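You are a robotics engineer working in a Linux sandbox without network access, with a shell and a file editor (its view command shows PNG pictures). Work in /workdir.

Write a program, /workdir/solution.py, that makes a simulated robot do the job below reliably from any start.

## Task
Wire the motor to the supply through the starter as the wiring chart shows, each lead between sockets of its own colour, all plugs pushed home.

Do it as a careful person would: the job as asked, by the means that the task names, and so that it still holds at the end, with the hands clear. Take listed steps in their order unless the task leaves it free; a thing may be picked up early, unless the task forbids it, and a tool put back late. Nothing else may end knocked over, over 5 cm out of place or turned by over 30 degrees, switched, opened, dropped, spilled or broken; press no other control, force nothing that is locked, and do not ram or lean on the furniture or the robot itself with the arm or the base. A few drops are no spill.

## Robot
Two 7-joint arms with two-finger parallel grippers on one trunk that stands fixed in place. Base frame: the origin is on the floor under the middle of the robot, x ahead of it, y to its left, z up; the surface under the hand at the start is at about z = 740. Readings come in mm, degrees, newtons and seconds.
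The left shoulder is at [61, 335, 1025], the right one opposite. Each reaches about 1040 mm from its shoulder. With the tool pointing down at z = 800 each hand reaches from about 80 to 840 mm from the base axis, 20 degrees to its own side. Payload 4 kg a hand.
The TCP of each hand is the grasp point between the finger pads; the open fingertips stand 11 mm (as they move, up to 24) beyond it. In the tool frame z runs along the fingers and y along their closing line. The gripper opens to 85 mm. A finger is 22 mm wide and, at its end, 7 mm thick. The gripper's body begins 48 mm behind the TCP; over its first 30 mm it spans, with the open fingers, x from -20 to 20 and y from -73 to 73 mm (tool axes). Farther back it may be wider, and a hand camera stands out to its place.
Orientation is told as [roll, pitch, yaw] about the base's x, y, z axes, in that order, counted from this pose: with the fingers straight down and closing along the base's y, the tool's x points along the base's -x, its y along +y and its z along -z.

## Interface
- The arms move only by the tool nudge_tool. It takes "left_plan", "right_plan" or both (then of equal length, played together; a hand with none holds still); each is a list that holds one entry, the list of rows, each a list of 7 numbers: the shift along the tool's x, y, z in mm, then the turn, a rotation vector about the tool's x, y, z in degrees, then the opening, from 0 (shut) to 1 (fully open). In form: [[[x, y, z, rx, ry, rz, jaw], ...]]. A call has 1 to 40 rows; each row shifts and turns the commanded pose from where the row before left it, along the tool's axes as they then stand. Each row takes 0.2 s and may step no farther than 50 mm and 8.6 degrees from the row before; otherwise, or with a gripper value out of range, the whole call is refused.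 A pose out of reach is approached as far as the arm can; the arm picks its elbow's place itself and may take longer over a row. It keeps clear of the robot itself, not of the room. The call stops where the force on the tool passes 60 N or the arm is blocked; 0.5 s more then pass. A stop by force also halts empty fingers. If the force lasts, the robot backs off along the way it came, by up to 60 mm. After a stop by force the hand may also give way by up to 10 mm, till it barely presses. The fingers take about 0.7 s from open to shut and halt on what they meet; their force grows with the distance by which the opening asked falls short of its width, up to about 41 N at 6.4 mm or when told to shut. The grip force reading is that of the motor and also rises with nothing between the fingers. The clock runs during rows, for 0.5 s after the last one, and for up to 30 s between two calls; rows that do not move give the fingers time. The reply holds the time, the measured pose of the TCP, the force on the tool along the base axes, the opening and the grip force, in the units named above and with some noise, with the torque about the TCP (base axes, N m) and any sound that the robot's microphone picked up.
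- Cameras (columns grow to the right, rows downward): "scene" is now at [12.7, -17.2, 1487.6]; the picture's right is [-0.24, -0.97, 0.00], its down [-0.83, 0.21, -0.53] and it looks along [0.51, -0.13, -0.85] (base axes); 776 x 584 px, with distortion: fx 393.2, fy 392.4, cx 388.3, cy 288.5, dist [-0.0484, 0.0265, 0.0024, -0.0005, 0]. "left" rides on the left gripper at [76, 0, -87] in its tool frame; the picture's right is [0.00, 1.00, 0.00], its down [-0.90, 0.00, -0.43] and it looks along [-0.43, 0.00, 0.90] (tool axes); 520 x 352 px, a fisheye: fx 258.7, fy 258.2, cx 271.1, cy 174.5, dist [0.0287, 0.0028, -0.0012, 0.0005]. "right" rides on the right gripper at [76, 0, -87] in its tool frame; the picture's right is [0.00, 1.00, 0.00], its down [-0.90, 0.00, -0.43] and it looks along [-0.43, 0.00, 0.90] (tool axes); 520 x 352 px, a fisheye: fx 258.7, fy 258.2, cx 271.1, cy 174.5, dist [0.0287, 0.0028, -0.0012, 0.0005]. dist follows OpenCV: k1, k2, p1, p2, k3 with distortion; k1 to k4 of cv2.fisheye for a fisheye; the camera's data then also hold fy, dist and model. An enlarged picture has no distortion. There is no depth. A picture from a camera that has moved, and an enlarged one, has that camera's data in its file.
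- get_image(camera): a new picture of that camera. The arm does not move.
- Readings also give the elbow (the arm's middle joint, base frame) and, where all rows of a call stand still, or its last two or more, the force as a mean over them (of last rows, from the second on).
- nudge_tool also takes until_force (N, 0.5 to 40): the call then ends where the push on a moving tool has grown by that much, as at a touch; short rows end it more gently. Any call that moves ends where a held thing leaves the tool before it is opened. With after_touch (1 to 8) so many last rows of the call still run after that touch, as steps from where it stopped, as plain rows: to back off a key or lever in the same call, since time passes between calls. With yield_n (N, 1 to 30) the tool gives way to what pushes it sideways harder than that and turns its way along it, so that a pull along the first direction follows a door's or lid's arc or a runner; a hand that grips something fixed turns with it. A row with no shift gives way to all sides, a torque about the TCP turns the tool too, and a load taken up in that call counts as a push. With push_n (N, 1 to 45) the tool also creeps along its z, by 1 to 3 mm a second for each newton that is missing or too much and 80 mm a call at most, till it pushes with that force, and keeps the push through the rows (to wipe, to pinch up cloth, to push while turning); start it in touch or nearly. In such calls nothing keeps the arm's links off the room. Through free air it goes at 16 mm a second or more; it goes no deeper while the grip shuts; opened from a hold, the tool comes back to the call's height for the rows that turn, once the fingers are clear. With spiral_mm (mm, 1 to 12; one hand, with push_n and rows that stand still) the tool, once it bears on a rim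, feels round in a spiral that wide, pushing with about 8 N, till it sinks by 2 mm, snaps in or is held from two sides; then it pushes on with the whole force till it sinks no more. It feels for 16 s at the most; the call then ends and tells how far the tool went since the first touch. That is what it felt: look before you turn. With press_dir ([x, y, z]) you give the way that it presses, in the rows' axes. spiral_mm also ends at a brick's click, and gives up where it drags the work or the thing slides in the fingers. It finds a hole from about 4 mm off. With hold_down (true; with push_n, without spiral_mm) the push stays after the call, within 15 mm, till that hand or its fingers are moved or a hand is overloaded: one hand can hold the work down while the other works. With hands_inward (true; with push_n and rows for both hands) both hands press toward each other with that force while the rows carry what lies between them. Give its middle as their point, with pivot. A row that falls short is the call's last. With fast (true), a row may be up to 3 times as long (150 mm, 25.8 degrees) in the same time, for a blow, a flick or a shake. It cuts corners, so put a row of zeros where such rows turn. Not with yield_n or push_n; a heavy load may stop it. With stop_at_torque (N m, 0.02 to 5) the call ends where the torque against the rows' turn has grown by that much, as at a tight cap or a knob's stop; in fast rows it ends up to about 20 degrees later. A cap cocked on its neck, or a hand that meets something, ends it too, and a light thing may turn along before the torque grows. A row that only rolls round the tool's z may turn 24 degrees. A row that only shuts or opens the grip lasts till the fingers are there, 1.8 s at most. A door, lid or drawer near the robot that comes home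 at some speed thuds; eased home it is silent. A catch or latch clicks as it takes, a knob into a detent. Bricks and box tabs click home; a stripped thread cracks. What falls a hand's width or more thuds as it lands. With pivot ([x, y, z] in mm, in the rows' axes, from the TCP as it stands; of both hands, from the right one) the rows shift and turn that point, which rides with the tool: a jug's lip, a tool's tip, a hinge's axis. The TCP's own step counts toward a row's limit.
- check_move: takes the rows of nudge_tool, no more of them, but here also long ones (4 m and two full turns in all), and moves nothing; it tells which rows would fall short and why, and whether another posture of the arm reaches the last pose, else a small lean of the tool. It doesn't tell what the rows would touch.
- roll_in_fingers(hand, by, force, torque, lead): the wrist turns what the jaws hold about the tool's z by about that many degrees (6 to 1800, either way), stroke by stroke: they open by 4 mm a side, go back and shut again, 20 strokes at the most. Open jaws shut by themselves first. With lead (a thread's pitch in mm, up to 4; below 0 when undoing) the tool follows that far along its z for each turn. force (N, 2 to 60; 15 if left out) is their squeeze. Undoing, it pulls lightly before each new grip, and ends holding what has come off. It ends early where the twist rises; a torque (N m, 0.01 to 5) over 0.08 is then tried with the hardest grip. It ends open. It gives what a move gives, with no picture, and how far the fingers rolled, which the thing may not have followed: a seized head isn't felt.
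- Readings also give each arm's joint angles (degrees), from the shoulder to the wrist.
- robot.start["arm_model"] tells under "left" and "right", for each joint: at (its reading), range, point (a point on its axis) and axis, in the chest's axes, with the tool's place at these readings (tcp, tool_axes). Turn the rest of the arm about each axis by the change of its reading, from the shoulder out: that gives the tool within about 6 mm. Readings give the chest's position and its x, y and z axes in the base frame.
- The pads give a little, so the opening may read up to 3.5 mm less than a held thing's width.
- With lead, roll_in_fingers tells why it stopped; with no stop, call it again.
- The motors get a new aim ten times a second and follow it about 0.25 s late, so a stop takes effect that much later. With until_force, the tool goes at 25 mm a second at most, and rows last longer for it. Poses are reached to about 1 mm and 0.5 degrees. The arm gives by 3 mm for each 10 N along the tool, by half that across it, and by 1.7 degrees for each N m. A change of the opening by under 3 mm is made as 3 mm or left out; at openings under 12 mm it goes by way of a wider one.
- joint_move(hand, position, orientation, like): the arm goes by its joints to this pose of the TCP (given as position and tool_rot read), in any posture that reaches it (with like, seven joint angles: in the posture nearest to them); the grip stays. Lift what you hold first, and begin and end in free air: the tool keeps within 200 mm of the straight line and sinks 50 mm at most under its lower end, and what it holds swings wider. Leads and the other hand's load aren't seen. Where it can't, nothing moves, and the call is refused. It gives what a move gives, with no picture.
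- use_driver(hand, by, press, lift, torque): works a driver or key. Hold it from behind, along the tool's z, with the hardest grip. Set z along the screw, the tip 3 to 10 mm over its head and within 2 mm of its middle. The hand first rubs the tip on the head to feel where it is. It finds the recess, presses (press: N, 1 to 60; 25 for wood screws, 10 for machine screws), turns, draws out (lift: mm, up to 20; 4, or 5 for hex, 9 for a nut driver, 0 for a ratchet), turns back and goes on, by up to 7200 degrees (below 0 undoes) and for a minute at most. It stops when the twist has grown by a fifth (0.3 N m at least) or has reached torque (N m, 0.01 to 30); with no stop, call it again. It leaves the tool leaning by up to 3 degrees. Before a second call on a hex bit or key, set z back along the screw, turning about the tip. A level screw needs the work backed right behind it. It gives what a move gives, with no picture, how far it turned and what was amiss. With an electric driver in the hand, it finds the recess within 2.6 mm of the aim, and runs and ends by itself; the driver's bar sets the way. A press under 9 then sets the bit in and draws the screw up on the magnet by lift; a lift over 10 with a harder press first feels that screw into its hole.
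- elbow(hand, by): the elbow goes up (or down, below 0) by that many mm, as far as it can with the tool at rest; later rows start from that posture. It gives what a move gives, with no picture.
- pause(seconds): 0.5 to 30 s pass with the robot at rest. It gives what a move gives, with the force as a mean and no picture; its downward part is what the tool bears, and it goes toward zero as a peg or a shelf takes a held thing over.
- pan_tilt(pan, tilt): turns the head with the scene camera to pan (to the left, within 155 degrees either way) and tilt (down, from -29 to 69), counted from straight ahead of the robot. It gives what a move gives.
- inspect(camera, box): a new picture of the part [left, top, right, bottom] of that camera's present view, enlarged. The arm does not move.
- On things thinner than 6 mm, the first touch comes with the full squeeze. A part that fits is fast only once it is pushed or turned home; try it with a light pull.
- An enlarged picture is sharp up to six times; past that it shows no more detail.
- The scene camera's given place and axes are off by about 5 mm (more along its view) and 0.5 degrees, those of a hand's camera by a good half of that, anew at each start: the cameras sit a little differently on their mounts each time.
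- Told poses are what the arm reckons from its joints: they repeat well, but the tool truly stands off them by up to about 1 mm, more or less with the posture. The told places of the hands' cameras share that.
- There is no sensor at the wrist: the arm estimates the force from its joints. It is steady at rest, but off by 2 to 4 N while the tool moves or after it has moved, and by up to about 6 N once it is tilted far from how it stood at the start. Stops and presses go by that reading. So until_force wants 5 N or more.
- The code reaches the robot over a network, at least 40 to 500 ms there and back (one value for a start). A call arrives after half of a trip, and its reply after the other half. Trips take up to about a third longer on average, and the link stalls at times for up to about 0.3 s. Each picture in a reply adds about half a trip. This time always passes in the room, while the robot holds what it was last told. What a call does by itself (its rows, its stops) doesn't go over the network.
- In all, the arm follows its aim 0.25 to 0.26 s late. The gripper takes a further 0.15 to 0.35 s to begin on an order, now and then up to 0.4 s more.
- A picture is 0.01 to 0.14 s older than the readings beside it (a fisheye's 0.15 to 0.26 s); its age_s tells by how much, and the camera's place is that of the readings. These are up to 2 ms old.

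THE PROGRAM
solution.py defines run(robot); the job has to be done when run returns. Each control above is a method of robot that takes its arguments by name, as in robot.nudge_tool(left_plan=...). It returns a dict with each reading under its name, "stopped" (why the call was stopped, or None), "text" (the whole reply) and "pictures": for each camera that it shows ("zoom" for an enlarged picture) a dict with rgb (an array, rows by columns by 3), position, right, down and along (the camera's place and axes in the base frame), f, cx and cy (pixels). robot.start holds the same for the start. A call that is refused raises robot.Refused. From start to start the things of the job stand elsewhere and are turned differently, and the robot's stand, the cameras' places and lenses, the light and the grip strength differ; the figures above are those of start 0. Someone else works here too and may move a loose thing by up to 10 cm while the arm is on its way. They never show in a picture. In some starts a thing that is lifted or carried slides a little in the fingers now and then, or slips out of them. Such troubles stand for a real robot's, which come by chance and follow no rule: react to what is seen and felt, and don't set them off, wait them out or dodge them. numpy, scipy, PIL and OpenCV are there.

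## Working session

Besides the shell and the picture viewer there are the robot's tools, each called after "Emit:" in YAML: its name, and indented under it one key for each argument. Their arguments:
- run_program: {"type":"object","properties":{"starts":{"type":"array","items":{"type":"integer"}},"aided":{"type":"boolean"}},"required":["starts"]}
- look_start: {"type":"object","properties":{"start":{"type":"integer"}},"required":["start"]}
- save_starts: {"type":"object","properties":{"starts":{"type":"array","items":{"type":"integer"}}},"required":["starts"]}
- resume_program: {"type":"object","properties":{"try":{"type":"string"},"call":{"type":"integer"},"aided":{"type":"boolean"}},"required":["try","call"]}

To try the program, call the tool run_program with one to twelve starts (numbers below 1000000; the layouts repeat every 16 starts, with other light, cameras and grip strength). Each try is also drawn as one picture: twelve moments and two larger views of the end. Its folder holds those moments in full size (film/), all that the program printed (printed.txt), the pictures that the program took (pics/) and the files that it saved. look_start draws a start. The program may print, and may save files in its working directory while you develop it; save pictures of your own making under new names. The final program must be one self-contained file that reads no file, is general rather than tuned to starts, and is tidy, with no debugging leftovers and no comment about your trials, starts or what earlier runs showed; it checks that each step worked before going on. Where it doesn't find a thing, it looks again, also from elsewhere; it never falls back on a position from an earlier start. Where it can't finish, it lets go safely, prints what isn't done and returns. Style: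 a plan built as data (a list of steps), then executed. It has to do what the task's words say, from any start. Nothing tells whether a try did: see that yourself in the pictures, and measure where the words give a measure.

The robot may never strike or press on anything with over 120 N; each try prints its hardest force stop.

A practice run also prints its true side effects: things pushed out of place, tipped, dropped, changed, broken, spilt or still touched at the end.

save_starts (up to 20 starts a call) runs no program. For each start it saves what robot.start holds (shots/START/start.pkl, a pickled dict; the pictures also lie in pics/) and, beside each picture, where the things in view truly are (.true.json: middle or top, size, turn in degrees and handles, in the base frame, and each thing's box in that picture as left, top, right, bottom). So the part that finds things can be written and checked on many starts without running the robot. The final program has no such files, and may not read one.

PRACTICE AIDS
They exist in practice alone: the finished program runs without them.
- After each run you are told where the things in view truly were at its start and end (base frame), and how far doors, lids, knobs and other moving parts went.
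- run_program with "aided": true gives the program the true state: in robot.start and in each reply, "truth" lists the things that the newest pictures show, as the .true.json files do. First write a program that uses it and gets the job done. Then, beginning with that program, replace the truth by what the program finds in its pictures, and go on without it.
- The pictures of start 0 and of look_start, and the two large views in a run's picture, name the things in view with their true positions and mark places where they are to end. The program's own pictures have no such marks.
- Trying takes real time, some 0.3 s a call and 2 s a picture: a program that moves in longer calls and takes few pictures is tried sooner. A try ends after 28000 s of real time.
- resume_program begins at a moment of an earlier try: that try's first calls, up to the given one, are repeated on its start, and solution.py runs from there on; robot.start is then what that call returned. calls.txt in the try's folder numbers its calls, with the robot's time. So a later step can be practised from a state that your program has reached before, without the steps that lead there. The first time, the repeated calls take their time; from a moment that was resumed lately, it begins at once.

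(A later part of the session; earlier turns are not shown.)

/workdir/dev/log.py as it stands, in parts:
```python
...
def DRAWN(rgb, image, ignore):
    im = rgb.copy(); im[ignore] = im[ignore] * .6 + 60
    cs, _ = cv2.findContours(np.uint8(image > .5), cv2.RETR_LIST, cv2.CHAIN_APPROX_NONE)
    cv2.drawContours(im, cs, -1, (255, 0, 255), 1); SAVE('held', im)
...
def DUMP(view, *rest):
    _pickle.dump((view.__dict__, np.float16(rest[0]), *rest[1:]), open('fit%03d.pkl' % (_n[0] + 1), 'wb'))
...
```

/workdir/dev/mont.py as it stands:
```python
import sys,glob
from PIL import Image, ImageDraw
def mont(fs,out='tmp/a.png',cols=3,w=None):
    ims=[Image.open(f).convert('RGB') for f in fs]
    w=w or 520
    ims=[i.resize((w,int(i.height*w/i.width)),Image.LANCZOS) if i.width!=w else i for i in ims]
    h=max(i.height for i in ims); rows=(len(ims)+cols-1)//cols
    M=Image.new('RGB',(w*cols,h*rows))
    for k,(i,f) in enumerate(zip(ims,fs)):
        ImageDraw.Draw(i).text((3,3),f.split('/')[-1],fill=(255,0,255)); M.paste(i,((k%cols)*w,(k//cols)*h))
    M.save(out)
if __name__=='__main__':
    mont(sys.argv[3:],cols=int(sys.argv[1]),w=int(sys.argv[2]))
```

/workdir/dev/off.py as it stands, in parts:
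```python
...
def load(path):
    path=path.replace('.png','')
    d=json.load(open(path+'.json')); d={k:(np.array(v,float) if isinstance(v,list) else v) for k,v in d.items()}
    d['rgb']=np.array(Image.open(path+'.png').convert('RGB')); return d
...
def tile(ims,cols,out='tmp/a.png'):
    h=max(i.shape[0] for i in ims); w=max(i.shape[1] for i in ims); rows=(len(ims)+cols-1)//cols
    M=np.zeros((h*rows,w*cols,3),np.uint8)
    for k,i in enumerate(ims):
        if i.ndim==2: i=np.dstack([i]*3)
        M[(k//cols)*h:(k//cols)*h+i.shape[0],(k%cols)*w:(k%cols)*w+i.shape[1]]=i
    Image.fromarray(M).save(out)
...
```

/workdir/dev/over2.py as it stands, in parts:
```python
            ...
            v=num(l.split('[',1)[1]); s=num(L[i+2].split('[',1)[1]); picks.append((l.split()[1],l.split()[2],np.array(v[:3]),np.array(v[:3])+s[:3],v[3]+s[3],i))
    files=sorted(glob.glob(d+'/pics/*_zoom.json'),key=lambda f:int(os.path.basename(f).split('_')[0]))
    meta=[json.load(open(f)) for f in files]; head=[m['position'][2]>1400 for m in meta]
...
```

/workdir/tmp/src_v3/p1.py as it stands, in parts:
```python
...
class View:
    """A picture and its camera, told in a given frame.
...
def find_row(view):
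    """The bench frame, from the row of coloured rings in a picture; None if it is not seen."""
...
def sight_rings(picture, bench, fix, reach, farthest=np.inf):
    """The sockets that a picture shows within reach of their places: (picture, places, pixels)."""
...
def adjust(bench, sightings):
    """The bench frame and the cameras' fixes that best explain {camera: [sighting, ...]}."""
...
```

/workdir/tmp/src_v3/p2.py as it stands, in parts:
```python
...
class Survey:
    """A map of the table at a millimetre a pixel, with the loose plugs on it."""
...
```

Emit:
run_program:
  starts: [304,305,306,307,308,309,310,311,312,313,314,318]

```text
start 304: the program ran to its end; ended at 1097 s after 736 calls; force stops 0; side effects: none; picture: runs/046_start304/film.png
truly, at the start (base frame, mm): yellow lead middle [395.0, -134.0, 743.0]; yellow plug middle [502.0, -87.0, 747.0], turned -77.0 degrees; yellow plug middle [512.0, -132.0, 747.0], turned -77.0 degrees; green lead middle [513.0, 175.0, 743.0]; green plug middle [596.0, 255.0, 747.0], turned -54.0 degrees; green plug middle [623.0, 218.0, 747.0], turned -54.0 degrees; red lead middle [352.0, -344.0, 743.0]; red plug middle [459.0, -297.0, 747.0], turned -77.0 degrees; red plug middle [469.0, -342.0, 747.0], turned -77.0 degrees; blue lead middle [371.0, 44.0, 743.0]; blue plug middle [477.0, 94.0, 747.0], turned -76.0 degrees; blue plug middle [487.0, 50.0, 747.0], turned -76.0 degrees; black lead middle [280.0, -471.0, 743.0]; black plug middle [397.0, -470.0, 747.0], turned -100.0 degrees; black plug middle [388.0, -515.0, 747.0], turned -100.0 degrees; yellow lead middle [411.0, -430.0, 743.0]
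truly, at the end (base frame, mm): yellow lead middle [461.0, 44.0, 764.0]; yellow plug middle [557.0, 152.0, 785.0], turned -90.0 degrees; yellow plug middle [556.0, -64.0, 785.0], turned -90.0 degrees; green lead middle [461.0, 11.0, 779.0]; green plug middle [556.0, -100.0, 785.0], turned -90.0 degrees; green plug middle [557.0, 116.0, 785.0], turned 90.0 degrees; red lead middle [450.0, -383.0, 764.0]; red plug middle [556.0, -316.0, 785.0], turned -90.0 degrees; red plug middle [556.0, -460.0, 785.0], turned -90.0 degrees; blue lead middle [460.0, -67.0, 775.0]; blue plug middle [556.0, -172.0, 785.0], turned 90.0 degrees; blue plug middle [556.0, 44.0, 785.0], turned -90.0 degrees; black lead middle [458.0, -100.0, 776.0]; black plug middle [556.0, 8.0, 785.0], turned -90.0 degrees; black plug middle [556.0, -208.0, 785.0], turned -90.0 degrees; yellow lead middle [450.0, -316.0, 763.0]
All eight leads are plugged in and home.

start 305: the program ran to its end; ended at 1204 s after 764 calls; force stops 0; side effects: none; picture: runs/046_start305/film.png
truly, at the start (base frame, mm): yellow lead middle [449.0, -92.0, 743.0]; yellow plug middle [550.0, -33.0, 747.0], turned -71.0 degrees; yellow plug middle [565.0, -76.0, 747.0], turned -71.0 degrees; green lead middle [414.0, 229.0, 743.0]; green plug middle [530.0, 244.0, 747.0], turned -94.0 degrees; green plug middle [527.0, 198.0, 747.0], turned -94.0 degrees; red lead middle [487.0, -272.0, 743.0]; red plug middle [596.0, -233.0, 747.0], turned -81.0 degrees; red plug middle [603.0, -278.0, 747.0], turned -81.0 degrees; blue lead middle [442.0, 111.0, 743.0]; blue plug middle [556.0, 134.0, 747.0], turned -90.0 degrees; blue plug middle [556.0, 88.0, 747.0], turned -90.0 degrees; black lead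 middle [389.0, -447.0, 743.0]; black plug middle [499.0, -407.0, 747.0], turned -81.0 degrees; black plug middle [506.0, -452.0, 747.0], turned -81.0 degrees; yellow lead middle [473.0, -374.0, 743.0]
truly, at the end (base frame, mm): yellow lead middle [580.0, 93.0, 768.0]; yellow plug middle [656.0, -14.0, 785.0], turned -90.0 degrees; yellow plug middle [657.0, 202.0, 785.0], turned -90.0 degrees; green lead middle [576.0, 57.0, 773.0]; green plug middle [656.0, -50.0, 785.0], turned -90.0 degrees; green plug middle [657.0, 166.0, 785.0], turned -90.0 degrees; red lead middle [554.0, -343.0, 772.0]; red plug middle [656.0, -410.0, 785.0], turned 90.0 degrees; red plug middle [656.0, -266.0, 785.0], turned -90.0 degrees; blue lead middle [562.0, -17.0, 771.0]; blue plug middle [656.0, -122.0, 785.0], turned 90.0 degrees; blue plug middle [656.0, 94.0, 785.0], turned -90.0 degrees; black lead middle [559.0, -50.0, 772.0]; black plug middle [656.0, 58.0, 785.0], turned -90.0 degrees; black plug middle [656.0, -158.0, 785.0], turned -90.0 degrees; yellow lead middle [554.0, -260.0, 762.0]
All eight leads are plugged in and home.

start 306: the program ran to its end; ended at 1371 s after 771 calls; force stops 0; side effects: none; picture: runs/046_start306/film.png
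truly, at the start (base frame, mm): yellow lead middle [409.0, -42.0, 743.0]; yellow plug middle [518.0, 1.0, 747.0], turned -80.0 degrees; yellow plug middle [526.0, -44.0, 747.0], turned -80.0 degrees; green lead middle [384.0, 319.0, 743.0]; green plug middle [496.0, 284.0, 747.0], turned -118.0 degrees; green plug middle [474.0, 244.0, 747.0], turned -118.0 degrees; red lead middle [400.0, -211.0, 743.0]; red plug middle [516.0, -193.0, 747.0], turned -92.0 degrees; red plug middle [514.0, -238.0, 747.0], turned -92.0 degrees; blue lead middle [379.0, 234.0, 743.0]; blue plug middle [484.0, 181.0, 747.0], turned -128.0 degrees; blue plug middle [454.0, 144.0, 747.0], turned -127.0 degrees; black lead middle [331.0, -377.0, 743.0]; black plug middle [446.0, -357.0, 747.0], turned -92.0 degrees; black plug middle [445.0, -403.0, 747.0], turned -91.0 degrees; yellow lead middle [473.0, -338.0, 743.0]
truly, at the end (base frame, mm): yellow lead middle [515.0, 148.0, 765.0]; yellow plug middle [606.0, 36.0, 785.0], turned -90.0 degrees; yellow plug middle [607.0, 252.0, 785.0], turned 90.0 degrees; green lead middle [509.0, 106.0, 771.0]; green plug middle [606.0, 216.0, 785.0], turned -90.0 degrees; green plug middle [606.0, 0.0, 785.0], turned -90.0 degrees; red lead middle [528.0, 71.0, 771.0]; red plug middle [606.0, -36.0, 785.0], turned -91.0 degrees; red plug middle [606.0, 180.0, 785.0], turned -90.0 degrees; blue lead middle [511.0, 36.0, 764.0]; blue plug middle [606.0, 144.0, 785.0], turned -90.0 degrees; blue plug middle [606.0, -72.0, 785.0], turned -90.0 degrees; black lead middle [509.0, 1.0, 770.0]; black plug middle [607.0, 108.0, 785.0], turned -90.0 degrees; black plug middle [606.0, -108.0, 785.0], turned -90.0 degrees; yellow lead middle [502.0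, -211.0, 768.0]
All eight leads are plugged in and home.

start 307: the program ran to its end; ended at 1254 s after 749 calls; force stops 0; side effects: none; picture: runs/046_start307/film.png
truly, at the start (base frame, mm): yellow lead middle [461.0, -121.0, 743.0]; yellow plug middle [577.0, -106.0, 747.0], turned -94.0 degrees; yellow plug middle [574.0, -152.0, 747.0], turned -94.0 degrees; green lead middle [454.0, 196.0, 743.0]; green plug middle [568.0, 220.0, 747.0], turned -90.0 degrees; green plug middle [568.0, 174.0, 747.0], turned -90.0 degrees; red lead middle [457.0, -298.0, 744.0]; red plug middle [574.0, -295.0, 747.0], turned -98.0 degrees; red plug middle [566.0, -340.0, 747.0], turned -99.0 degrees; blue lead middle [374.0, 91.0, 743.0]; blue plug middle [490.0, 82.0, 747.0], turned -106.0 degrees; blue plug middle [478.0, 37.0, 747.0], turned -106.0 degrees; black lead middle [470.0, -490.0, 743.0]; black plug middle [587.0, -494.0, 747.0], turned -103.0 degrees; black plug middle [576.0, -539.0, 747.0], turned -103.0 degrees; yellow lead middle [518.0, -381.0, 743.0]
truly, at the end (base frame, mm): yellow lead middle [565.0, 47.0, 764.0]; yellow plug middle [656.0, -64.0, 785.0], turned -90.0 degrees; yellow plug middle [656.0, 152.0, 785.0], turned 89.0 degrees; green lead middle [559.0, 6.0, 771.0]; green plug middle [656.0, 116.0, 785.0], turned -90.0 degrees; green plug middle [656.0, -100.0, 785.0], turned -90.0 degrees; red lead middle [559.0, -28.0, 769.0]; red plug middle [656.0, 80.0, 785.0], turned -90.0 degrees; red plug middle [656.0, -136.0, 785.0], turned -90.0 degrees; blue lead middle [564.0, -67.0, 766.0]; blue plug middle [656.0, -172.0, 785.0], turned 91.0 degrees; blue plug middle [656.0, 44.0, 785.0], turned -90.0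 degrees; black lead middle [558.0, -99.0, 773.0]; black plug middle [656.0, 8.0, 785.0], turned -90.0 degrees; black plug middle [656.0, -208.0, 785.0], turned -90.0 degrees; yellow lead middle [554.0, -310.0, 762.0]
All eight leads are plugged in and home.

start 308: the program ran to its end; ended at 1169 s after 729 calls; force stops 0; side effects: none; picture: runs/046_start308/film.png
truly, at the start (base frame, mm): yellow lead middle [404.0, -10.0, 743.0]; yellow plug middle [516.0, 25.0, 747.0], turned -84.0 degrees; yellow plug middle [521.0, -21.0, 747.0], turned -84.0 degrees; green lead middle [406.0, 286.0, 744.0]; green plug middle [511.0, 337.0, 747.0], turned -73.0 degrees; green plug middle [522.0, 294.0, 747.0], turned -78.0 degrees; red lead middle [376.0, -249.0, 744.0]; red plug middle [481.0, -197.0, 747.0], turned -74.0 degrees; red plug middle [493.0, -241.0, 747.0], turned -74.0 degrees; blue lead middle [424.0, 241.0, 744.0]; blue plug middle [538.0, 211.0, 747.0], turned -112.0 degrees; blue plug middle [517.0, 172.0, 747.0], turned -117.0 degrees; black lead middle [499.0, -420.0, 743.0]; black plug middle [609.0, -458.0, 747.0], turned -120.0 degrees; black plug middle [586.0, -498.0, 747.0], turned -120.0 degrees; yellow lead middle [295.0, -281.0, 743.0]
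truly, at the end (base frame, mm): yellow lead middle [461.0, 144.0, 764.0]; yellow plug middle [557.0, 252.0, 785.0], turned -90.0 degrees; yellow plug middle [556.0, 36.0, 785.0], turned -90.0 degrees; green lead middle [458.0, 107.0, 774.0]; green plug middle [557.0, 216.0, 785.0], turned -90.0 degrees; green plug middle [556.0, 0.0, 785.0], turned -90.0 degrees; red lead middle [453.0, -293.0, 772.0]; red plug middle [556.0, -360.0, 785.0], turned 92.0 degrees; red plug middle [556.0, -216.0, 785.0], turned -90.0 degrees; blue lead middle [461.0, 38.0, 765.0]; blue plug middle [557.0, 144.0, 785.0], turned -90.0 degrees; blue plug middle [556.0, -72.0, 785.0], turned -89.0 degrees; black lead middle [462.0, -4.0, 778.0]; black plug middle [556.0, -108.0, 785.0], turned 92.0 degrees; black plug middle [556.0, 108.0, 785.0], turned -90.0 degrees; yellow lead middle [453.0, -212.0, 770.0]
All eight leads are plugged in and home.

start 309: the program ran to its end; ended at 1279 s after 759 calls; force stops 0; side effects: none; picture: runs/046_start309/film.png
truly, at the start (base frame, mm): yellow lead middle [384.0, 15.0, 743.0]; yellow plug middle [496.0, 48.0, 747.0], turned -85.0 degrees; yellow plug middle [500.0, 2.0, 747.0], turned -85.0 degrees; green lead middle [342.0, 333.0, 743.0]; green plug middle [459.0, 342.0, 747.0], turned -97.0 degrees; green plug middle [453.0, 296.0, 747.0], turned -97.0 degrees; red lead middle [391.0, -130.0, 743.0]; red plug middle [506.0, -115.0, 747.0], turned -94.0 degrees; red plug middle [503.0, -160.0, 747.0], turned -94.0 degrees; blue lead middle [249.0, 144.0, 741.0]; blue plug middle [358.0, 185.0, 747.0], turned -80.0 degrees; blue plug middle [365.0, 140.0, 747.0], turned -83.0 degrees; black lead middle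 [379.0, -416.0, 743.0]; black plug middle [472.0, -346.0, 747.0], turned -64.0 degrees; black plug middle [492.0, -387.0, 747.0], turned -64.0 degrees; yellow lead middle [384.0, -315.0, 743.0]
truly, at the end (base frame, mm): yellow lead middle [464.0, 198.0, 767.0]; yellow plug middle [556.0, 86.0, 785.0], turned -90.0 degrees; yellow plug middle [557.0, 302.0, 785.0], turned 90.0 degrees; green lead middle [458.0, 155.0, 776.0]; green plug middle [557.0, 266.0, 785.0], turned -90.0 degrees; green plug middle [556.0, 50.0, 785.0], turned -90.0 degrees; red lead middle [449.0, -239.0, 765.0]; red plug middle [556.0, -166.0, 785.0], turned -90.0 degrees; red plug middle [556.0, -310.0, 785.0], turned -90.0 degrees; blue lead middle [463.0, 90.0, 771.0]; blue plug middle [556.0, -22.0, 785.0], turned -90.0 degrees; blue plug middle [557.0, 194.0, 785.0], turned 89.0 degrees; black lead middle [458.0, 51.0, 777.0]; black plug middle [557.0, 158.0, 785.0], turned -90.0 degrees; black plug middle [556.0, -58.0, 785.0], turned -91.0 degrees; yellow lead middle [463.0, -168.0, 765.0]
All eight leads are plugged in and home.

start 310: the program ran to its end; ended at 1330 s after 768 calls; force stops 0; side effects: none; picture: runs/046_start310/film.png
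truly, at the start (base frame, mm): yellow lead middle [452.0, -113.0, 743.0]; yellow plug middle [540.0, -36.0, 747.0], turned -60.0 degrees; yellow plug middle [563.0, -76.0, 747.0], turned -60.0 degrees; green lead middle [435.0, 239.0, 743.0]; green plug middle [549.0, 266.0, 747.0], turned -88.0 degrees; green plug middle [551.0, 220.0, 747.0], turned -88.0 degrees; red lead middle [501.0, -244.0, 743.0]; red plug middle [614.0, -217.0, 747.0], turned -88.0 degrees; red plug middle [616.0, -263.0, 747.0], turned -88.0 degrees; blue lead middle [421.0, 141.0, 743.0]; blue plug middle [535.0, 166.0, 747.0], turned -89.0 degrees; blue plug middle [536.0, 120.0, 747.0], turned -89.0 degrees; black lead middle [455.0, -480.0, 743.0]; black plug middle [552.0, -415.0, 747.0], turned -68.0 degrees; black plug middle [570.0, -458.0, 747.0], turned -68.0 degrees; yellow lead middle [411.0, -374.0, 743.0]
truly, at the end (base frame, mm): yellow lead middle [565.0, 97.0, 764.0]; yellow plug middle [656.0, -14.0, 785.0], turned -90.0 degrees; yellow plug middle [657.0, 202.0, 785.0], turned 90.0 degrees; green lead middle [559.0, 56.0, 770.0]; green plug middle [657.0, 166.0, 785.0], turned -90.0 degrees; green plug middle [656.0, -50.0, 785.0], turned -90.0 degrees; red lead middle [560.0, 22.0, 768.0]; red plug middle [657.0, 130.0, 785.0], turned -90.0 degrees; red plug middle [656.0, -86.0, 785.0], turned -90.0 degrees; blue lead middle [563.0, -17.0, 766.0]; blue plug middle [656.0, -122.0, 785.0], turned 90.0 degrees; blue plug middle [656.0, 94.0, 785.0], turned -90.0 degrees; black lead middle [559.0, -50.0, 771.0]; black plug middle [656.0, 58.0, 785.0], turned -90.0 degrees; black plug middle [656.0, -158.0, 785.0], turned -90.0 degrees; yellow lead middle [566.0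, -246.0, 765.0]
All eight leads are plugged in and home.

start 311: the program ran to its end; ended at 1202 s after 750 calls; force stops 0; side effects: none; picture: runs/046_start311/film.png
truly, at the start (base frame, mm): yellow lead middle [505.0, -92.0, 743.0]; yellow plug middle [622.0, -86.0, 747.0], turned -98.0 degrees; yellow plug middle [615.0, -131.0, 747.0], turned -98.0 degrees; green lead middle [410.0, 149.0, 743.0]; green plug middle [515.0, 199.0, 747.0], turned -76.0 degrees; green plug middle [527.0, 155.0, 747.0], turned -76.0 degrees; red lead middle [437.0, -270.0, 743.0]; red plug middle [553.0, -277.0, 747.0], turned -104.0 degrees; red plug middle [542.0, -321.0, 747.0], turned -104.0 degrees; blue lead middle [420.0, 62.0, 743.0]; blue plug middle [531.0, 99.0, 747.0], turned -83.0 degrees; blue plug middle [537.0, 53.0, 747.0], turned -83.0 degrees; black lead middle [528.0, -566.0, 743.0]; black plug middle [626.0, -502.0, 747.0], turned -68.0 degrees; black plug middle [643.0, -545.0, 747.0], turned -68.0 degrees; yellow lead middle [517.0, -360.0, 743.0]
truly, at the end (base frame, mm): yellow lead middle [564.0, 47.0, 763.0]; yellow plug middle [656.0, -64.0, 785.0], turned -90.0 degrees; yellow plug middle [657.0, 152.0, 785.0], turned 90.0 degrees; green lead middle [563.0, 12.0, 774.0]; green plug middle [656.0, -100.0, 785.0], turned -90.0 degrees; green plug middle [656.0, 116.0, 785.0], turned -90.0 degrees; red lead middle [560.0, -29.0, 767.0]; red plug middle [656.0, 80.0, 785.0], turned -90.0 degrees; red plug middle [656.0, -136.0, 785.0], turned -90.0 degrees; blue lead middle [563.0, -67.0, 768.0]; blue plug middle [656.0, -172.0, 785.0], turned 90.0 degrees; blue plug middle [656.0, 44.0, 785.0], turned -90.0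 degrees; black lead middle [558.0, -99.0, 774.0]; black plug middle [656.0, 8.0, 785.0], turned -90.0 degrees; black plug middle [656.0, -208.0, 785.0], turned -90.0 degrees; yellow lead middle [550.0, -316.0, 764.0]
All eight leads are plugged in and home.

start 312: the program ran to its end; ended at 1490 s after 884 calls; force stops 0; side effects: none; picture: runs/046_start312/film.png
truly, at the start (base frame, mm): yellow lead middle [495.0, -90.0, 743.0]; yellow plug middle [604.0, -46.0, 747.0], turned -79.0 degrees; yellow plug middle [612.0, -91.0, 747.0], turned -79.0 degrees; green lead middle [633.0, 245.0, 743.0]; green plug middle [733.0, 305.0, 747.0], turned -70.0 degrees; green plug middle [749.0, 262.0, 747.0], turned -70.0 degrees; red lead middle [512.0, -286.0, 744.0]; red plug middle [613.0, -229.0, 747.0], turned -70.0 degrees; red plug middle [629.0, -271.0, 747.0], turned -73.0 degrees; blue lead middle [560.0, 142.0, 745.0]; blue plug middle [679.0, 169.0, 747.0], turned -85.0 degrees; blue plug middle [670.0, 131.0, 747.0], turned -81.0 degrees; black lead middle [455.0, -487.0, 743.0]; black plug middle [560.0, -434.0, 747.0], turned -75.0 degrees; black plug middle [572.0, -479.0, 747.0], turned -75.0 degrees; yellow lead middle [473.0, -304.0, 743.0]
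truly, at the end (base frame, mm): yellow lead middle [600.0, -272.0, 777.0]; yellow plug middle [706.0, -338.0, 785.0], turned 90.0 degrees; yellow plug middle [706.0, -194.0, 785.0], turned -90.0 degrees; green lead middle [613.0, 61.0, 774.0]; green plug middle [706.0, -50.0, 785.0], turned -90.0 degrees; green plug middle [707.0, 166.0, 785.0], turned 90.0 degrees; red lead middle [598.0, -333.0, 771.0]; red plug middle [706.0, -266.0, 785.0], turned -90.0 degrees; red plug middle [706.0, -410.0, 785.0], turned -90.0 degrees; blue lead middle [613.0, -17.0, 770.0]; blue plug middle [706.0, -122.0, 785.0], turned 90.0 degrees; blue plug middle [707.0, 94.0, 785.0], turned -90.0 degrees; black lead middle [609.0, -50.0, 772.0]; black plug middle [706.0, 58.0, 785.0], turned -90.0 degrees; black plug middle [706.0, -158.0, 785.0], turned -90.0 degrees; yellow lead middle [629.0, 94.0, 772.0]
4 to V: the yellow plug is not where it was seen; looking again
4 to V: something is in the way of the fingers; looking again
4 to V: something is in the way of the fingers; looking again
L1 to 1: something is in the way of the fingers; looking again
All eight leads are plugged in and home.

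start 313: the program ran to its end; ended at 1158 s after 788 calls; force stops 0; side effects: none; picture: runs/046_start313/film.png
truly, at the start (base frame, mm): yellow lead middle [381.0, 7.0, 743.0]; yellow plug middle [497.0, 18.0, 747.0], turned -96.0 degrees; yellow plug middle [493.0, -27.0, 747.0], turned -96.0 degrees; green lead middle [500.0, 338.0, 743.0]; green plug middle [616.0, 355.0, 747.0], turned -92.0 degrees; green plug middle [614.0, 309.0, 747.0], turned -92.0 degrees; red lead middle [389.0, -201.0, 743.0]; red plug middle [505.0, -187.0, 747.0], turned -94.0 degrees; red plug middle [501.0, -233.0, 747.0], turned -94.0 degrees; blue lead middle [341.0, 205.0, 743.0]; blue plug middle [458.0, 200.0, 747.0], turned -104.0 degrees; blue plug middle [447.0, 155.0, 747.0], turned -104.0 degrees; black lead middle [296.0, -366.0, 743.0]; black plug middle [413.0, -364.0, 747.0], turned -100.0 degrees; black plug middle [405.0, -409.0, 747.0], turned -100.0 degrees; yellow lead middle [324.0, -269.0, 743.0]
truly, at the end (base frame, mm): yellow lead middle [464.0, 147.0, 767.0]; yellow plug middle [556.0, 36.0, 785.0], turned -90.0 degrees; yellow plug middle [557.0, 252.0, 785.0], turned 90.0 degrees; green lead middle [463.0, 112.0, 778.0]; green plug middle [556.0, 0.0, 785.0], turned -90.0 degrees; green plug middle [556.0, 216.0, 785.0], turned 87.0 degrees; red lead middle [454.0, -293.0, 771.0]; red plug middle [556.0, -360.0, 785.0], turned 89.0 degrees; red plug middle [556.0, -216.0, 785.0], turned -90.0 degrees; blue lead middle [465.0, 34.0, 769.0]; blue plug middle [556.0, -72.0, 785.0], turned 91.0 degrees; blue plug middle [557.0, 144.0, 785.0], turned -90.0 degrees; black lead middle [468.0, -9.0, 774.0]; black plug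 middle [556.0, -108.0, 785.0], turned -90.0 degrees; black plug middle [556.0, 108.0, 785.0], turned -90.0 degrees; yellow lead middle [451.0, -211.0, 769.0]
L3 to 5: the plug slipped out of the fingers; looking again
L2 to 3: the plug slipped out of the fingers; looking again
All eight leads are plugged in and home.

start 314: the program ran to its end; ended at 1122 s after 745 calls; force stops 0; side effects: none; picture: runs/046_start314/film.png
truly, at the start (base frame, mm): yellow lead middle [444.0, 27.0, 743.0]; yellow plug middle [560.0, 17.0, 747.0], turned -106.0 degrees; yellow plug middle [548.0, -27.0, 747.0], turned -106.0 degrees; green lead middle [551.0, 411.0, 743.0]; green plug middle [659.0, 367.0, 747.0], turned -124.0 degrees; green plug middle [634.0, 328.0, 747.0], turned -124.0 degrees; red lead middle [404.0, -144.0, 747.0]; red plug middle [509.0, -179.0, 747.0], turned 81.0 degrees; red plug middle [460.0, -237.0, 747.0], turned 20.0 degrees; blue lead middle [444.0, 198.0, 743.0]; blue plug middle [556.0, 231.0, 747.0], turned -85.0 degrees; blue plug middle [560.0, 185.0, 747.0], turned -85.0 degrees; black lead middle [377.0, -423.0, 743.0]; black plug middle [488.0, -385.0, 747.0], turned -82.0 degrees; black plug middle [494.0, -430.0, 747.0], turned -82.0 degrees; yellow lead middle [363.0, -271.0, 743.0]
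truly, at the end (base frame, mm): yellow lead middle [514.0, 147.0, 769.0]; yellow plug middle [606.0, 36.0, 785.0], turned -90.0 degrees; yellow plug middle [607.0, 252.0, 785.0], turned 90.0 degrees; green lead middle [508.0, 105.0, 778.0]; green plug middle [607.0, 216.0, 785.0], turned -90.0 degrees; green plug middle [606.0, 0.0, 785.0], turned -90.0 degrees; red lead middle [511.0, 70.0, 772.0]; red plug middle [607.0, 180.0, 785.0], turned 90.0 degrees; red plug middle [606.0, -36.0, 785.0], turned -90.0 degrees; blue lead middle [510.0, 33.0, 774.0]; blue plug middle [606.0, -72.0, 785.0], turned 90.0 degrees; blue plug middle [606.0, 144.0, 785.0], turned -90.0 degrees; black lead middle [512.0, -3.0, 778.0]; black plug middle [606.0, -108.0, 785.0], turned 91.0 degrees; black plug middle [606.0, 108.0, 785.0], turned -90.0 degrees; yellow lead middle [505.0, -210.0, 759.0]
All eight leads are plugged in and home.

start 318: the program ran to its end; ended at 1203 s after 771 calls; force stops 0; side effects: none; picture: runs/046_start318/film.png
truly, at the start (base frame, mm): yellow lead middle [564.0, -144.0, 744.0]; yellow plug middle [676.0, -104.0, 747.0], turned -80.0 degrees; yellow plug middle [680.0, -149.0, 747.0], turned -80.0 degrees; green lead middle [538.0, 206.0, 743.0]; green plug middle [648.0, 246.0, 747.0], turned -81.0 degrees; green plug middle [655.0, 200.0, 747.0], turned -81.0 degrees; red lead middle [571.0, -296.0, 743.0]; red plug middle [689.0, -273.0, 747.0], turned -88.0 degrees; red plug middle [683.0, -319.0, 747.0], turned -89.0 degrees; blue lead middle [512.0, 74.0, 743.0]; blue plug middle [621.0, 112.0, 747.0], turned -83.0 degrees; blue plug middle [629.0, 67.0, 747.0], turned -82.0 degrees; black lead middle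 [551.0, -523.0, 743.0]; black plug middle [665.0, -500.0, 747.0], turned -90.0 degrees; black plug middle [666.0, -546.0, 747.0], turned -90.0 degrees; yellow lead middle [497.0, -327.0, 745.0]
truly, at the end (base frame, mm): yellow lead middle [633.0, 43.0, 773.0]; yellow plug middle [706.0, -64.0, 785.0], turned 90.0 degrees; yellow plug middle [706.0, 152.0, 785.0], turned -90.0 degrees; green lead middle [608.0, 5.0, 777.0]; green plug middle [706.0, 116.0, 785.0], turned -90.0 degrees; green plug middle [706.0, -100.0, 785.0], turned -90.0 degrees; red lead middle [615.0, -24.0, 768.0]; red plug middle [706.0, -136.0, 785.0], turned -90.0 degrees; red plug middle [706.0, 80.0, 785.0], turned 45.0 degrees; blue lead middle [613.0, -67.0, 771.0]; blue plug middle [706.0, -172.0, 785.0], turned 92.0 degrees; blue plug middle [706.0, 44.0, 785.0], turned -90.0 degrees; black lead middle [612.0, -103.0, 778.0]; black plug middle [706.0, -208.0, 785.0], turned 90.0 degrees; black plug middle [706.0, 8.0, 785.0], turned -90.0 degrees; yellow lead middle [599.0, -317.0, 763.0]
L1 to 1: something is in the way of the fingers; looking again
L1 to 1: something is in the way of the fingers; looking again
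All eight leads are plugged in and home.
```

```bash
cd /workdir && cat > dev/ends.py <<'EOF'
import os
src=open('/workdir/dev/off.py').read(); exec(src)
NOTE=DUMP=DRAWN=lambda *a:None
import re
ims=[]
for d in sys.argv[1:]:
    key=lambda f:int(os.path.basename(f).split('_')[0])
    P=lambda pat:[f for f in sorted(glob.glob(d+'/pics/*_'+pat+'.png'),key=key)]
    zs=P('zoom'); bench=find_row(View(load(P('scene')[1])))
    S={'scene':[sight_rings(load(f),bench,np.zeros(6),22) for f in zs[:3]]}; bench,fx=adjust(bench,S)
    sv=Survey([View(load(f),bench,fx['scene']) for f in zs[-3:]])
    im=(sv.rgb*200).clip(0,255).astype(np.uint8)[170:460,310:1030]; im=cv2.resize(im,None,fx=.75,fy=.75,interpolation=cv2.INTER_AREA)
    cv2.putText(im,d[-3:],(4,205),0,.6,(255,0,255),2); ims.append(im); print(d,len(sv.filled),len(sv.plugs))
tile(ims,3)
EOF
python3 dev/ends.py runs/046_start*; cp tmp/a.png tmp/ends.png; python3 dev/mont.py 8 200 $(ls runs/046_start318/pics/*_zoom.png | sort -V | tail -19 | head -16)
```

```text
runs/046_start304 16 0
runs/046_start305 16 0
runs/046_start306 16 0
runs/046_start307 16 0
runs/046_start308 16 0
runs/046_start309 16 0
runs/046_start310 16 0
runs/046_start311 16 0
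runs/046_start312 16 0
runs/046_start313 16 0
runs/046_start314 16 0
runs/046_start318 16 0
```

View /workdir/tmp/ends.png

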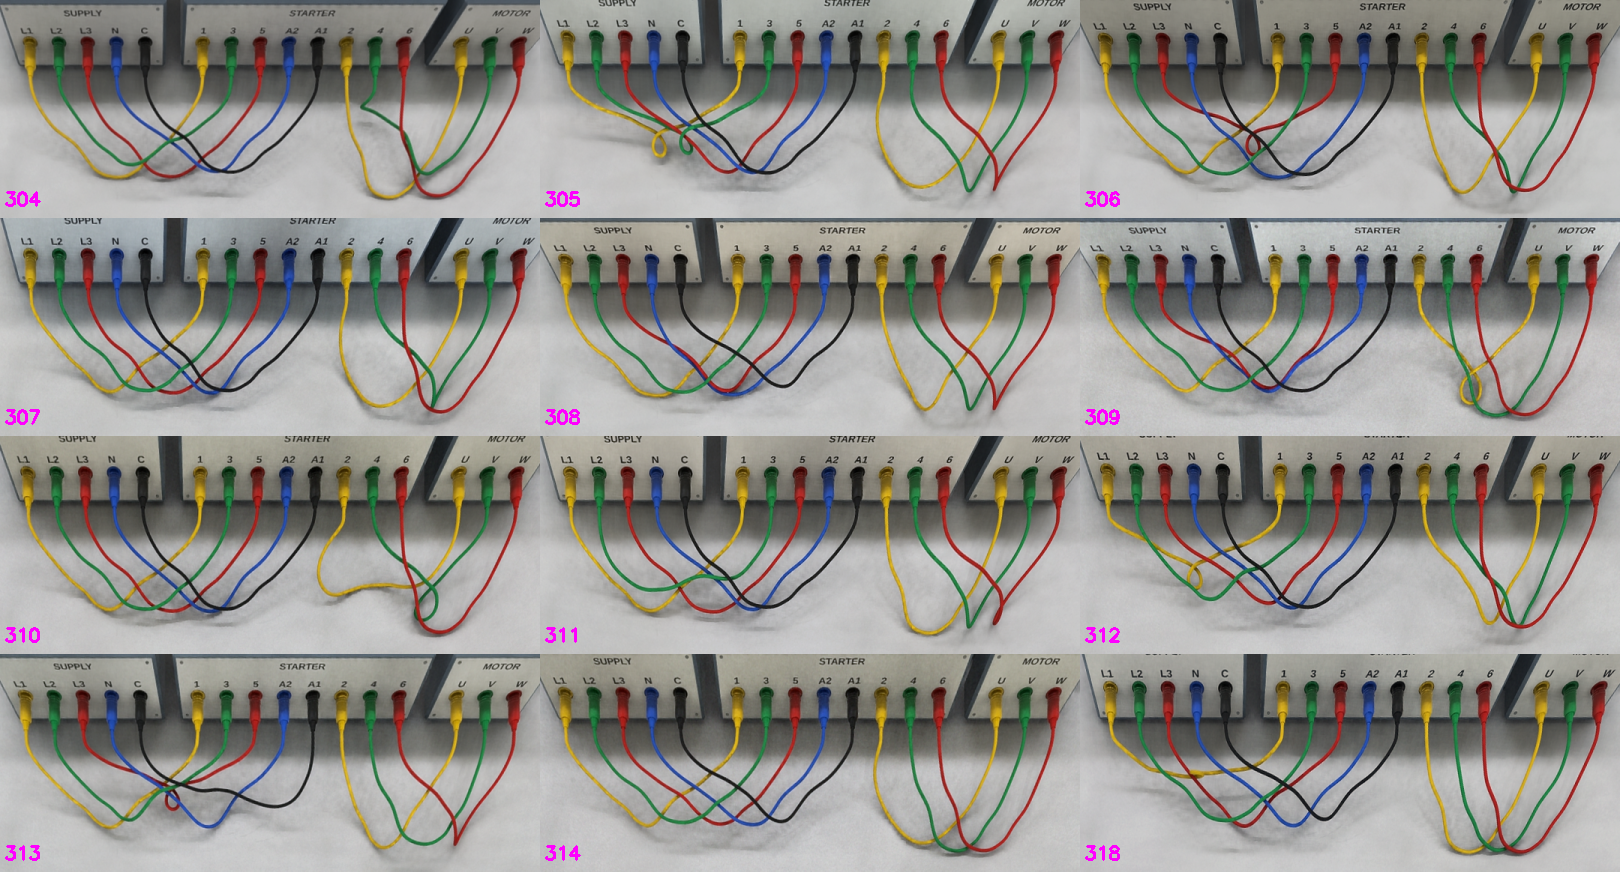

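View /workdir/tmp/a.png

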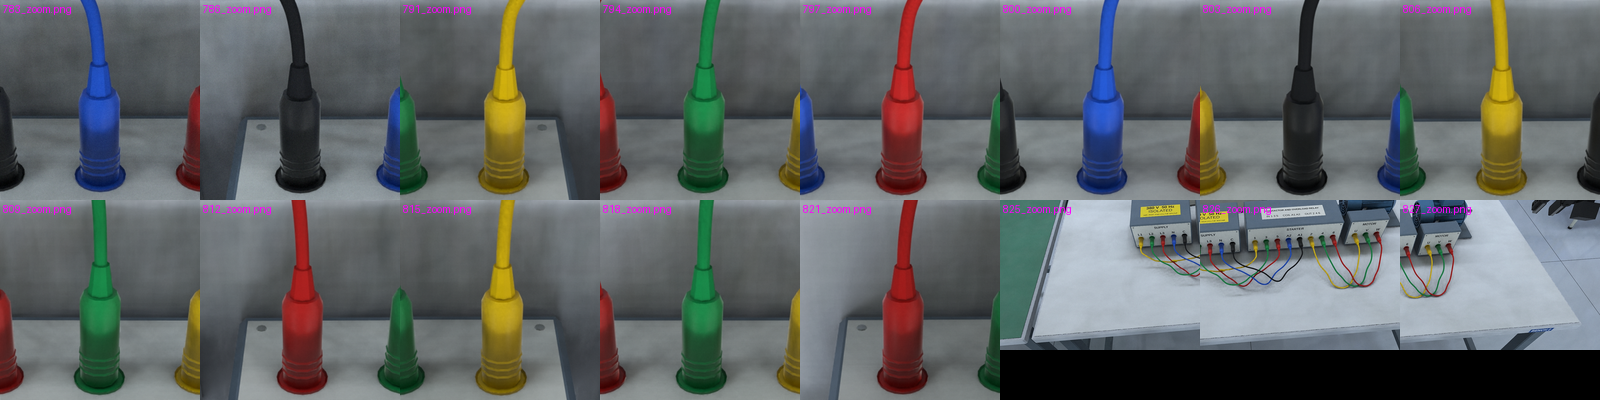

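View /workdir/runs/046_start318/pics/780_zoom.png

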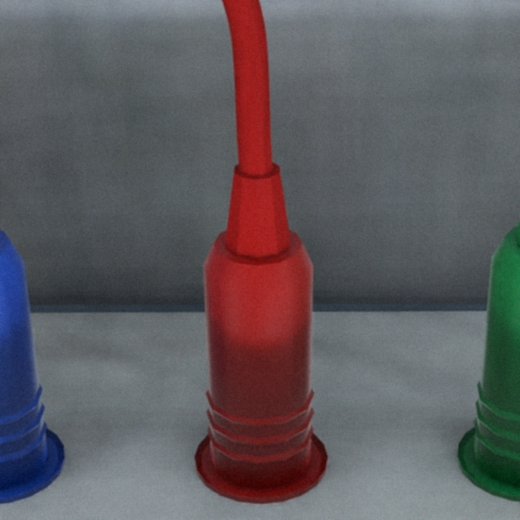

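Emit:
run_program:
  starts: [315,316,317,319]

```text
start 315: the program ran to its end; ended at 1207 s after 730 calls; force stops 0; side effects: none; picture: runs/047_start315/film.png
truly, at the start (base frame, mm): yellow lead middle [523.0, 11.0, 743.0]; yellow plug middle [625.0, 65.0, 747.0], turned -74.0 degrees; yellow plug middle [640.0, 23.0, 747.0], turned -73.0 degrees; green lead middle [487.0, 316.0, 743.0]; green plug middle [579.0, 388.0, 747.0], turned -63.0 degrees; green plug middle [600.0, 347.0, 747.0], turned -63.0 degrees; red lead middle [466.0, -137.0, 743.0]; red plug middle [580.0, -111.0, 747.0], turned -88.0 degrees; red plug middle [581.0, -157.0, 747.0], turned -88.0 degrees; blue lead middle [384.0, 168.0, 743.0]; blue plug middle [481.0, 232.0, 747.0], turned -68.0 degrees; blue plug middle [499.0, 189.0, 747.0], turned -68.0 degrees; black lead middle [542.0, -405.0, 743.0]; black plug middle [656.0, -382.0, 747.0], turned -90.0 degrees; black plug middle [657.0, -428.0, 747.0], turned -90.0 degrees; yellow lead middle [514.0, -278.0, 743.0]
truly, at the end (base frame, mm): yellow lead middle [564.0, 197.0, 765.0]; yellow plug middle [657.0, 86.0, 785.0], turned -90.0 degrees; yellow plug middle [656.0, 302.0, 785.0], turned 90.0 degrees; green lead middle [559.0, 158.0, 771.0]; green plug middle [657.0, 266.0, 785.0], turned -90.0 degrees; green plug middle [656.0, 50.0, 785.0], turned -90.0 degrees; red lead middle [555.0, -242.0, 772.0]; red plug middle [656.0, -310.0, 785.0], turned -90.0 degrees; red plug middle [656.0, -166.0, 785.0], turned -90.0 degrees; blue lead middle [561.0, 87.0, 765.0]; blue plug middle [656.0, 194.0, 785.0], turned -90.0 degrees; blue plug middle [656.0, -22.0, 785.0], turned -91.0 degrees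; black lead middle [559.0, 51.0, 773.0]; black plug middle [657.0, 158.0, 785.0], turned -90.0 degrees; black plug middle [656.0, -58.0, 785.0], turned -90.0 degrees; yellow lead middle [554.0, -159.0, 762.0]
6 to W: the plug slipped out of the fingers; looking again
All eight leads are plugged in and home.

start 316: the program ran to its end; ended at 1579 s after 869 calls; force stops 0; side effects: none; picture: runs/047_start316/film.png
truly, at the start (base frame, mm): yellow lead middle [466.0, 119.0, 745.0]; yellow plug middle [581.0, 108.0, 747.0], turned -105.0 degrees; yellow plug middle [569.0, 64.0, 747.0], turned -108.0 degrees; green lead middle [426.0, 382.0, 743.0]; green plug middle [542.0, 393.0, 747.0], turned -95.0 degrees; green plug middle [538.0, 348.0, 747.0], turned -95.0 degrees; red lead middle [428.0, -124.0, 743.0]; red plug middle [541.0, -96.0, 747.0], turned -87.0 degrees; red plug middle [544.0, -141.0, 747.0], turned -87.0 degrees; blue lead middle [411.0, 279.0, 743.0]; blue plug middle [527.0, 296.0, 747.0], turned -93.0 degrees; blue plug middle [525.0, 250.0, 747.0], turned -93.0 degrees; black lead middle [441.0, -354.0, 743.0]; black plug middle [528.0, -276.0, 747.0], turned -59.0 degrees; black plug middle [551.0, -316.0, 747.0], turned -59.0 degrees; yellow lead middle [421.0, -201.0, 743.0]
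truly, at the end (base frame, mm): yellow lead middle [512.0, 242.0, 763.0]; yellow plug middle [606.0, 352.0, 785.0], turned -90.0 degrees; yellow plug middle [606.0, 136.0, 785.0], turned -90.0 degrees; green lead middle [508.0, 208.0, 782.0]; green plug middle [607.0, 316.0, 785.0], turned -90.0 degrees; green plug middle [607.0, 100.0, 785.0], turned -90.0 degrees; red lead middle [497.0, -188.0, 774.0]; red plug middle [606.0, -116.0, 785.0], turned -90.0 degrees; red plug middle [606.0, -260.0, 785.0], turned -90.0 degrees; blue lead middle [513.0, 129.0, 781.0]; blue plug middle [606.0, 28.0, 785.0], turned 93.0 degrees; blue plug middle [606.0, 244.0, 785.0], turned -90.0 degrees; black lead middle [529.0, 98.0, 790.0]; black plug middle [607.0, 208.0, 785.0], turned -90.0 degrees; black plug middle [606.0, -8.0, 785.0], turned 89.0 degrees; yellow lead middle [501.0, -115.0, 767.0]
4 to V: the plug slipped out of the fingers; looking again
C to A1: the plug slipped out of the fingers; looking again
C to A1: the plug slipped out of the fingers; looking again
C to A1: the black plug has slid in the fingers; looking again
All eight leads are plugged in and home.

start 317: the program ran to its end; ended at 1342 s after 727 calls; force stops 0; side effects: none; picture: runs/047_start317/film.png
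truly, at the start (base frame, mm): yellow lead middle [567.0, 40.0, 743.0]; yellow plug middle [684.0, 50.0, 747.0], turned -96.0 degrees; yellow plug middle [679.0, 5.0, 747.0], turned -96.0 degrees; green lead middle [593.0, 417.0, 743.0]; green plug middle [709.0, 402.0, 747.0], turned -108.0 degrees; green plug middle [695.0, 359.0, 747.0], turned -108.0 degrees; red lead middle [537.0, -119.0, 743.0]; red plug middle [653.0, -118.0, 747.0], turned -98.0 degrees; red plug middle [646.0, -162.0, 747.0], turned -103.0 degrees; blue lead middle [508.0, 264.0, 743.0]; blue plug middle [625.0, 274.0, 747.0], turned -96.0 degrees; blue plug middle [620.0, 229.0, 747.0], turned -96.0 degrees; black lead middle [440.0, -292.0, 743.0]; black plug middle [556.0, -304.0, 747.0], turned -107.0 degrees; black plug middle [542.0, -348.0, 747.0], turned -107.0 degrees; yellow lead middle [542.0, -205.0, 743.0]
truly, at the end (base frame, mm): yellow lead middle [613.0, 198.0, 769.0]; yellow plug middle [706.0, 86.0, 785.0], turned -90.0 degrees; yellow plug middle [706.0, 302.0, 785.0], turned 90.0 degrees; green lead middle [608.0, 157.0, 777.0]; green plug middle [707.0, 266.0, 785.0], turned -90.0 degrees; green plug middle [706.0, 50.0, 785.0], turned -90.0 degrees; red lead middle [628.0, 121.0, 773.0]; red plug middle [706.0, 14.0, 785.0], turned -90.0 degrees; red plug middle [707.0, 230.0, 785.0], turned -90.0 degrees; blue lead middle [613.0, 83.0, 770.0]; blue plug middle [706.0, -22.0, 785.0], turned 91.0 degrees; blue plug middle [707.0, 194.0, 785.0], turned -90.0 degrees; black lead middle [612.0, 54.0, 785.0]; black plug middle [706.0, -58.0, 785.0], turned -90.0 degrees; black plug middle [707.0, 158.0, 785.0], turned 90.0 degrees; yellow lead middle [600.0, -167.0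, 764.0]
N to A2: the plug slipped out of the fingers; looking again
All eight leads are plugged in and home.

start 319: the program ran to its end; ended at 1503 s after 772 calls; force stops 0; side effects: none; picture: runs/047_start319/film.png
truly, at the start (base frame, mm): yellow lead middle [396.0, -118.0, 743.0]; yellow plug middle [510.0, -93.0, 747.0], turned -89.0 degrees; yellow plug middle [511.0, -139.0, 747.0], turned -89.0 degrees; green lead middle [440.0, 156.0, 744.0]; green plug middle [539.0, 214.0, 747.0], turned -70.0 degrees; green plug middle [556.0, 174.0, 747.0], turned -73.0 degrees; red lead middle [384.0, -325.0, 743.0]; red plug middle [488.0, -272.0, 747.0], turned -74.0 degrees; red plug middle [500.0, -316.0, 747.0], turned -74.0 degrees; blue lead middle [434.0, 102.0, 744.0]; blue plug middle [549.0, 101.0, 747.0], turned -102.0 degrees; blue plug middle [545.0, 71.0, 747.0], turned -94.0 degrees; black lead middle [473.0, -506.0, 743.0]; black plug middle [588.0, -486.0, 747.0], turned -91.0 degrees; black plug middle [587.0, -532.0, 747.0], turned -91.0 degrees; yellow lead middle [431.0, -438.0, 743.0]
truly, at the end (base frame, mm): yellow lead middle [513.0, 48.0, 771.0]; yellow plug middle [606.0, -64.0, 785.0], turned -90.0 degrees; yellow plug middle [607.0, 152.0, 785.0], turned 90.0 degrees; green lead middle [508.0, 6.0, 779.0]; green plug middle [607.0, 116.0, 785.0], turned -90.0 degrees; green plug middle [606.0, -100.0, 785.0], turned -90.0 degrees; red lead middle [513.0, -32.0, 773.0]; red plug middle [606.0, -136.0, 785.0], turned 90.0 degrees; red plug middle [606.0, 80.0, 785.0], turned -90.0 degrees; blue lead middle [513.0, -67.0, 771.0]; blue plug middle [606.0, -172.0, 785.0], turned 91.0 degrees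; blue plug middle [606.0, 44.0, 785.0], turned -90.0 degrees; black lead middle [511.0, -104.0, 779.0]; black plug middle [606.0, -208.0, 785.0], turned 91.0 degrees; black plug middle [606.0, 8.0, 785.0], turned -90.0 degrees; yellow lead middle [504.0, -309.0, 761.0]
L2 to 3: the plug slipped out of the fingers; looking again
All eight leads are plugged in and home.
```

```bash
cd /workdir && cmp solution.py tmp/final_v4.py && echo same && ls runs | tail -8 && python3 dev/ends.py runs/047_start* && ls -la tmp/a.png && python3 -m py_compile solution.py && wc -l solution.py
```

```text
same
046_start312
046_start313
046_start314
046_start318
047_start315
047_start316
047_start317
047_start319
runs/047_start315 16 0
runs/047_start316 16 0
runs/047_start317 16 0
runs/047_start319 16 0
-rw-r--r-- 1 agent agent 651557 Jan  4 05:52 tmp/a.png
1286 solution.py
```

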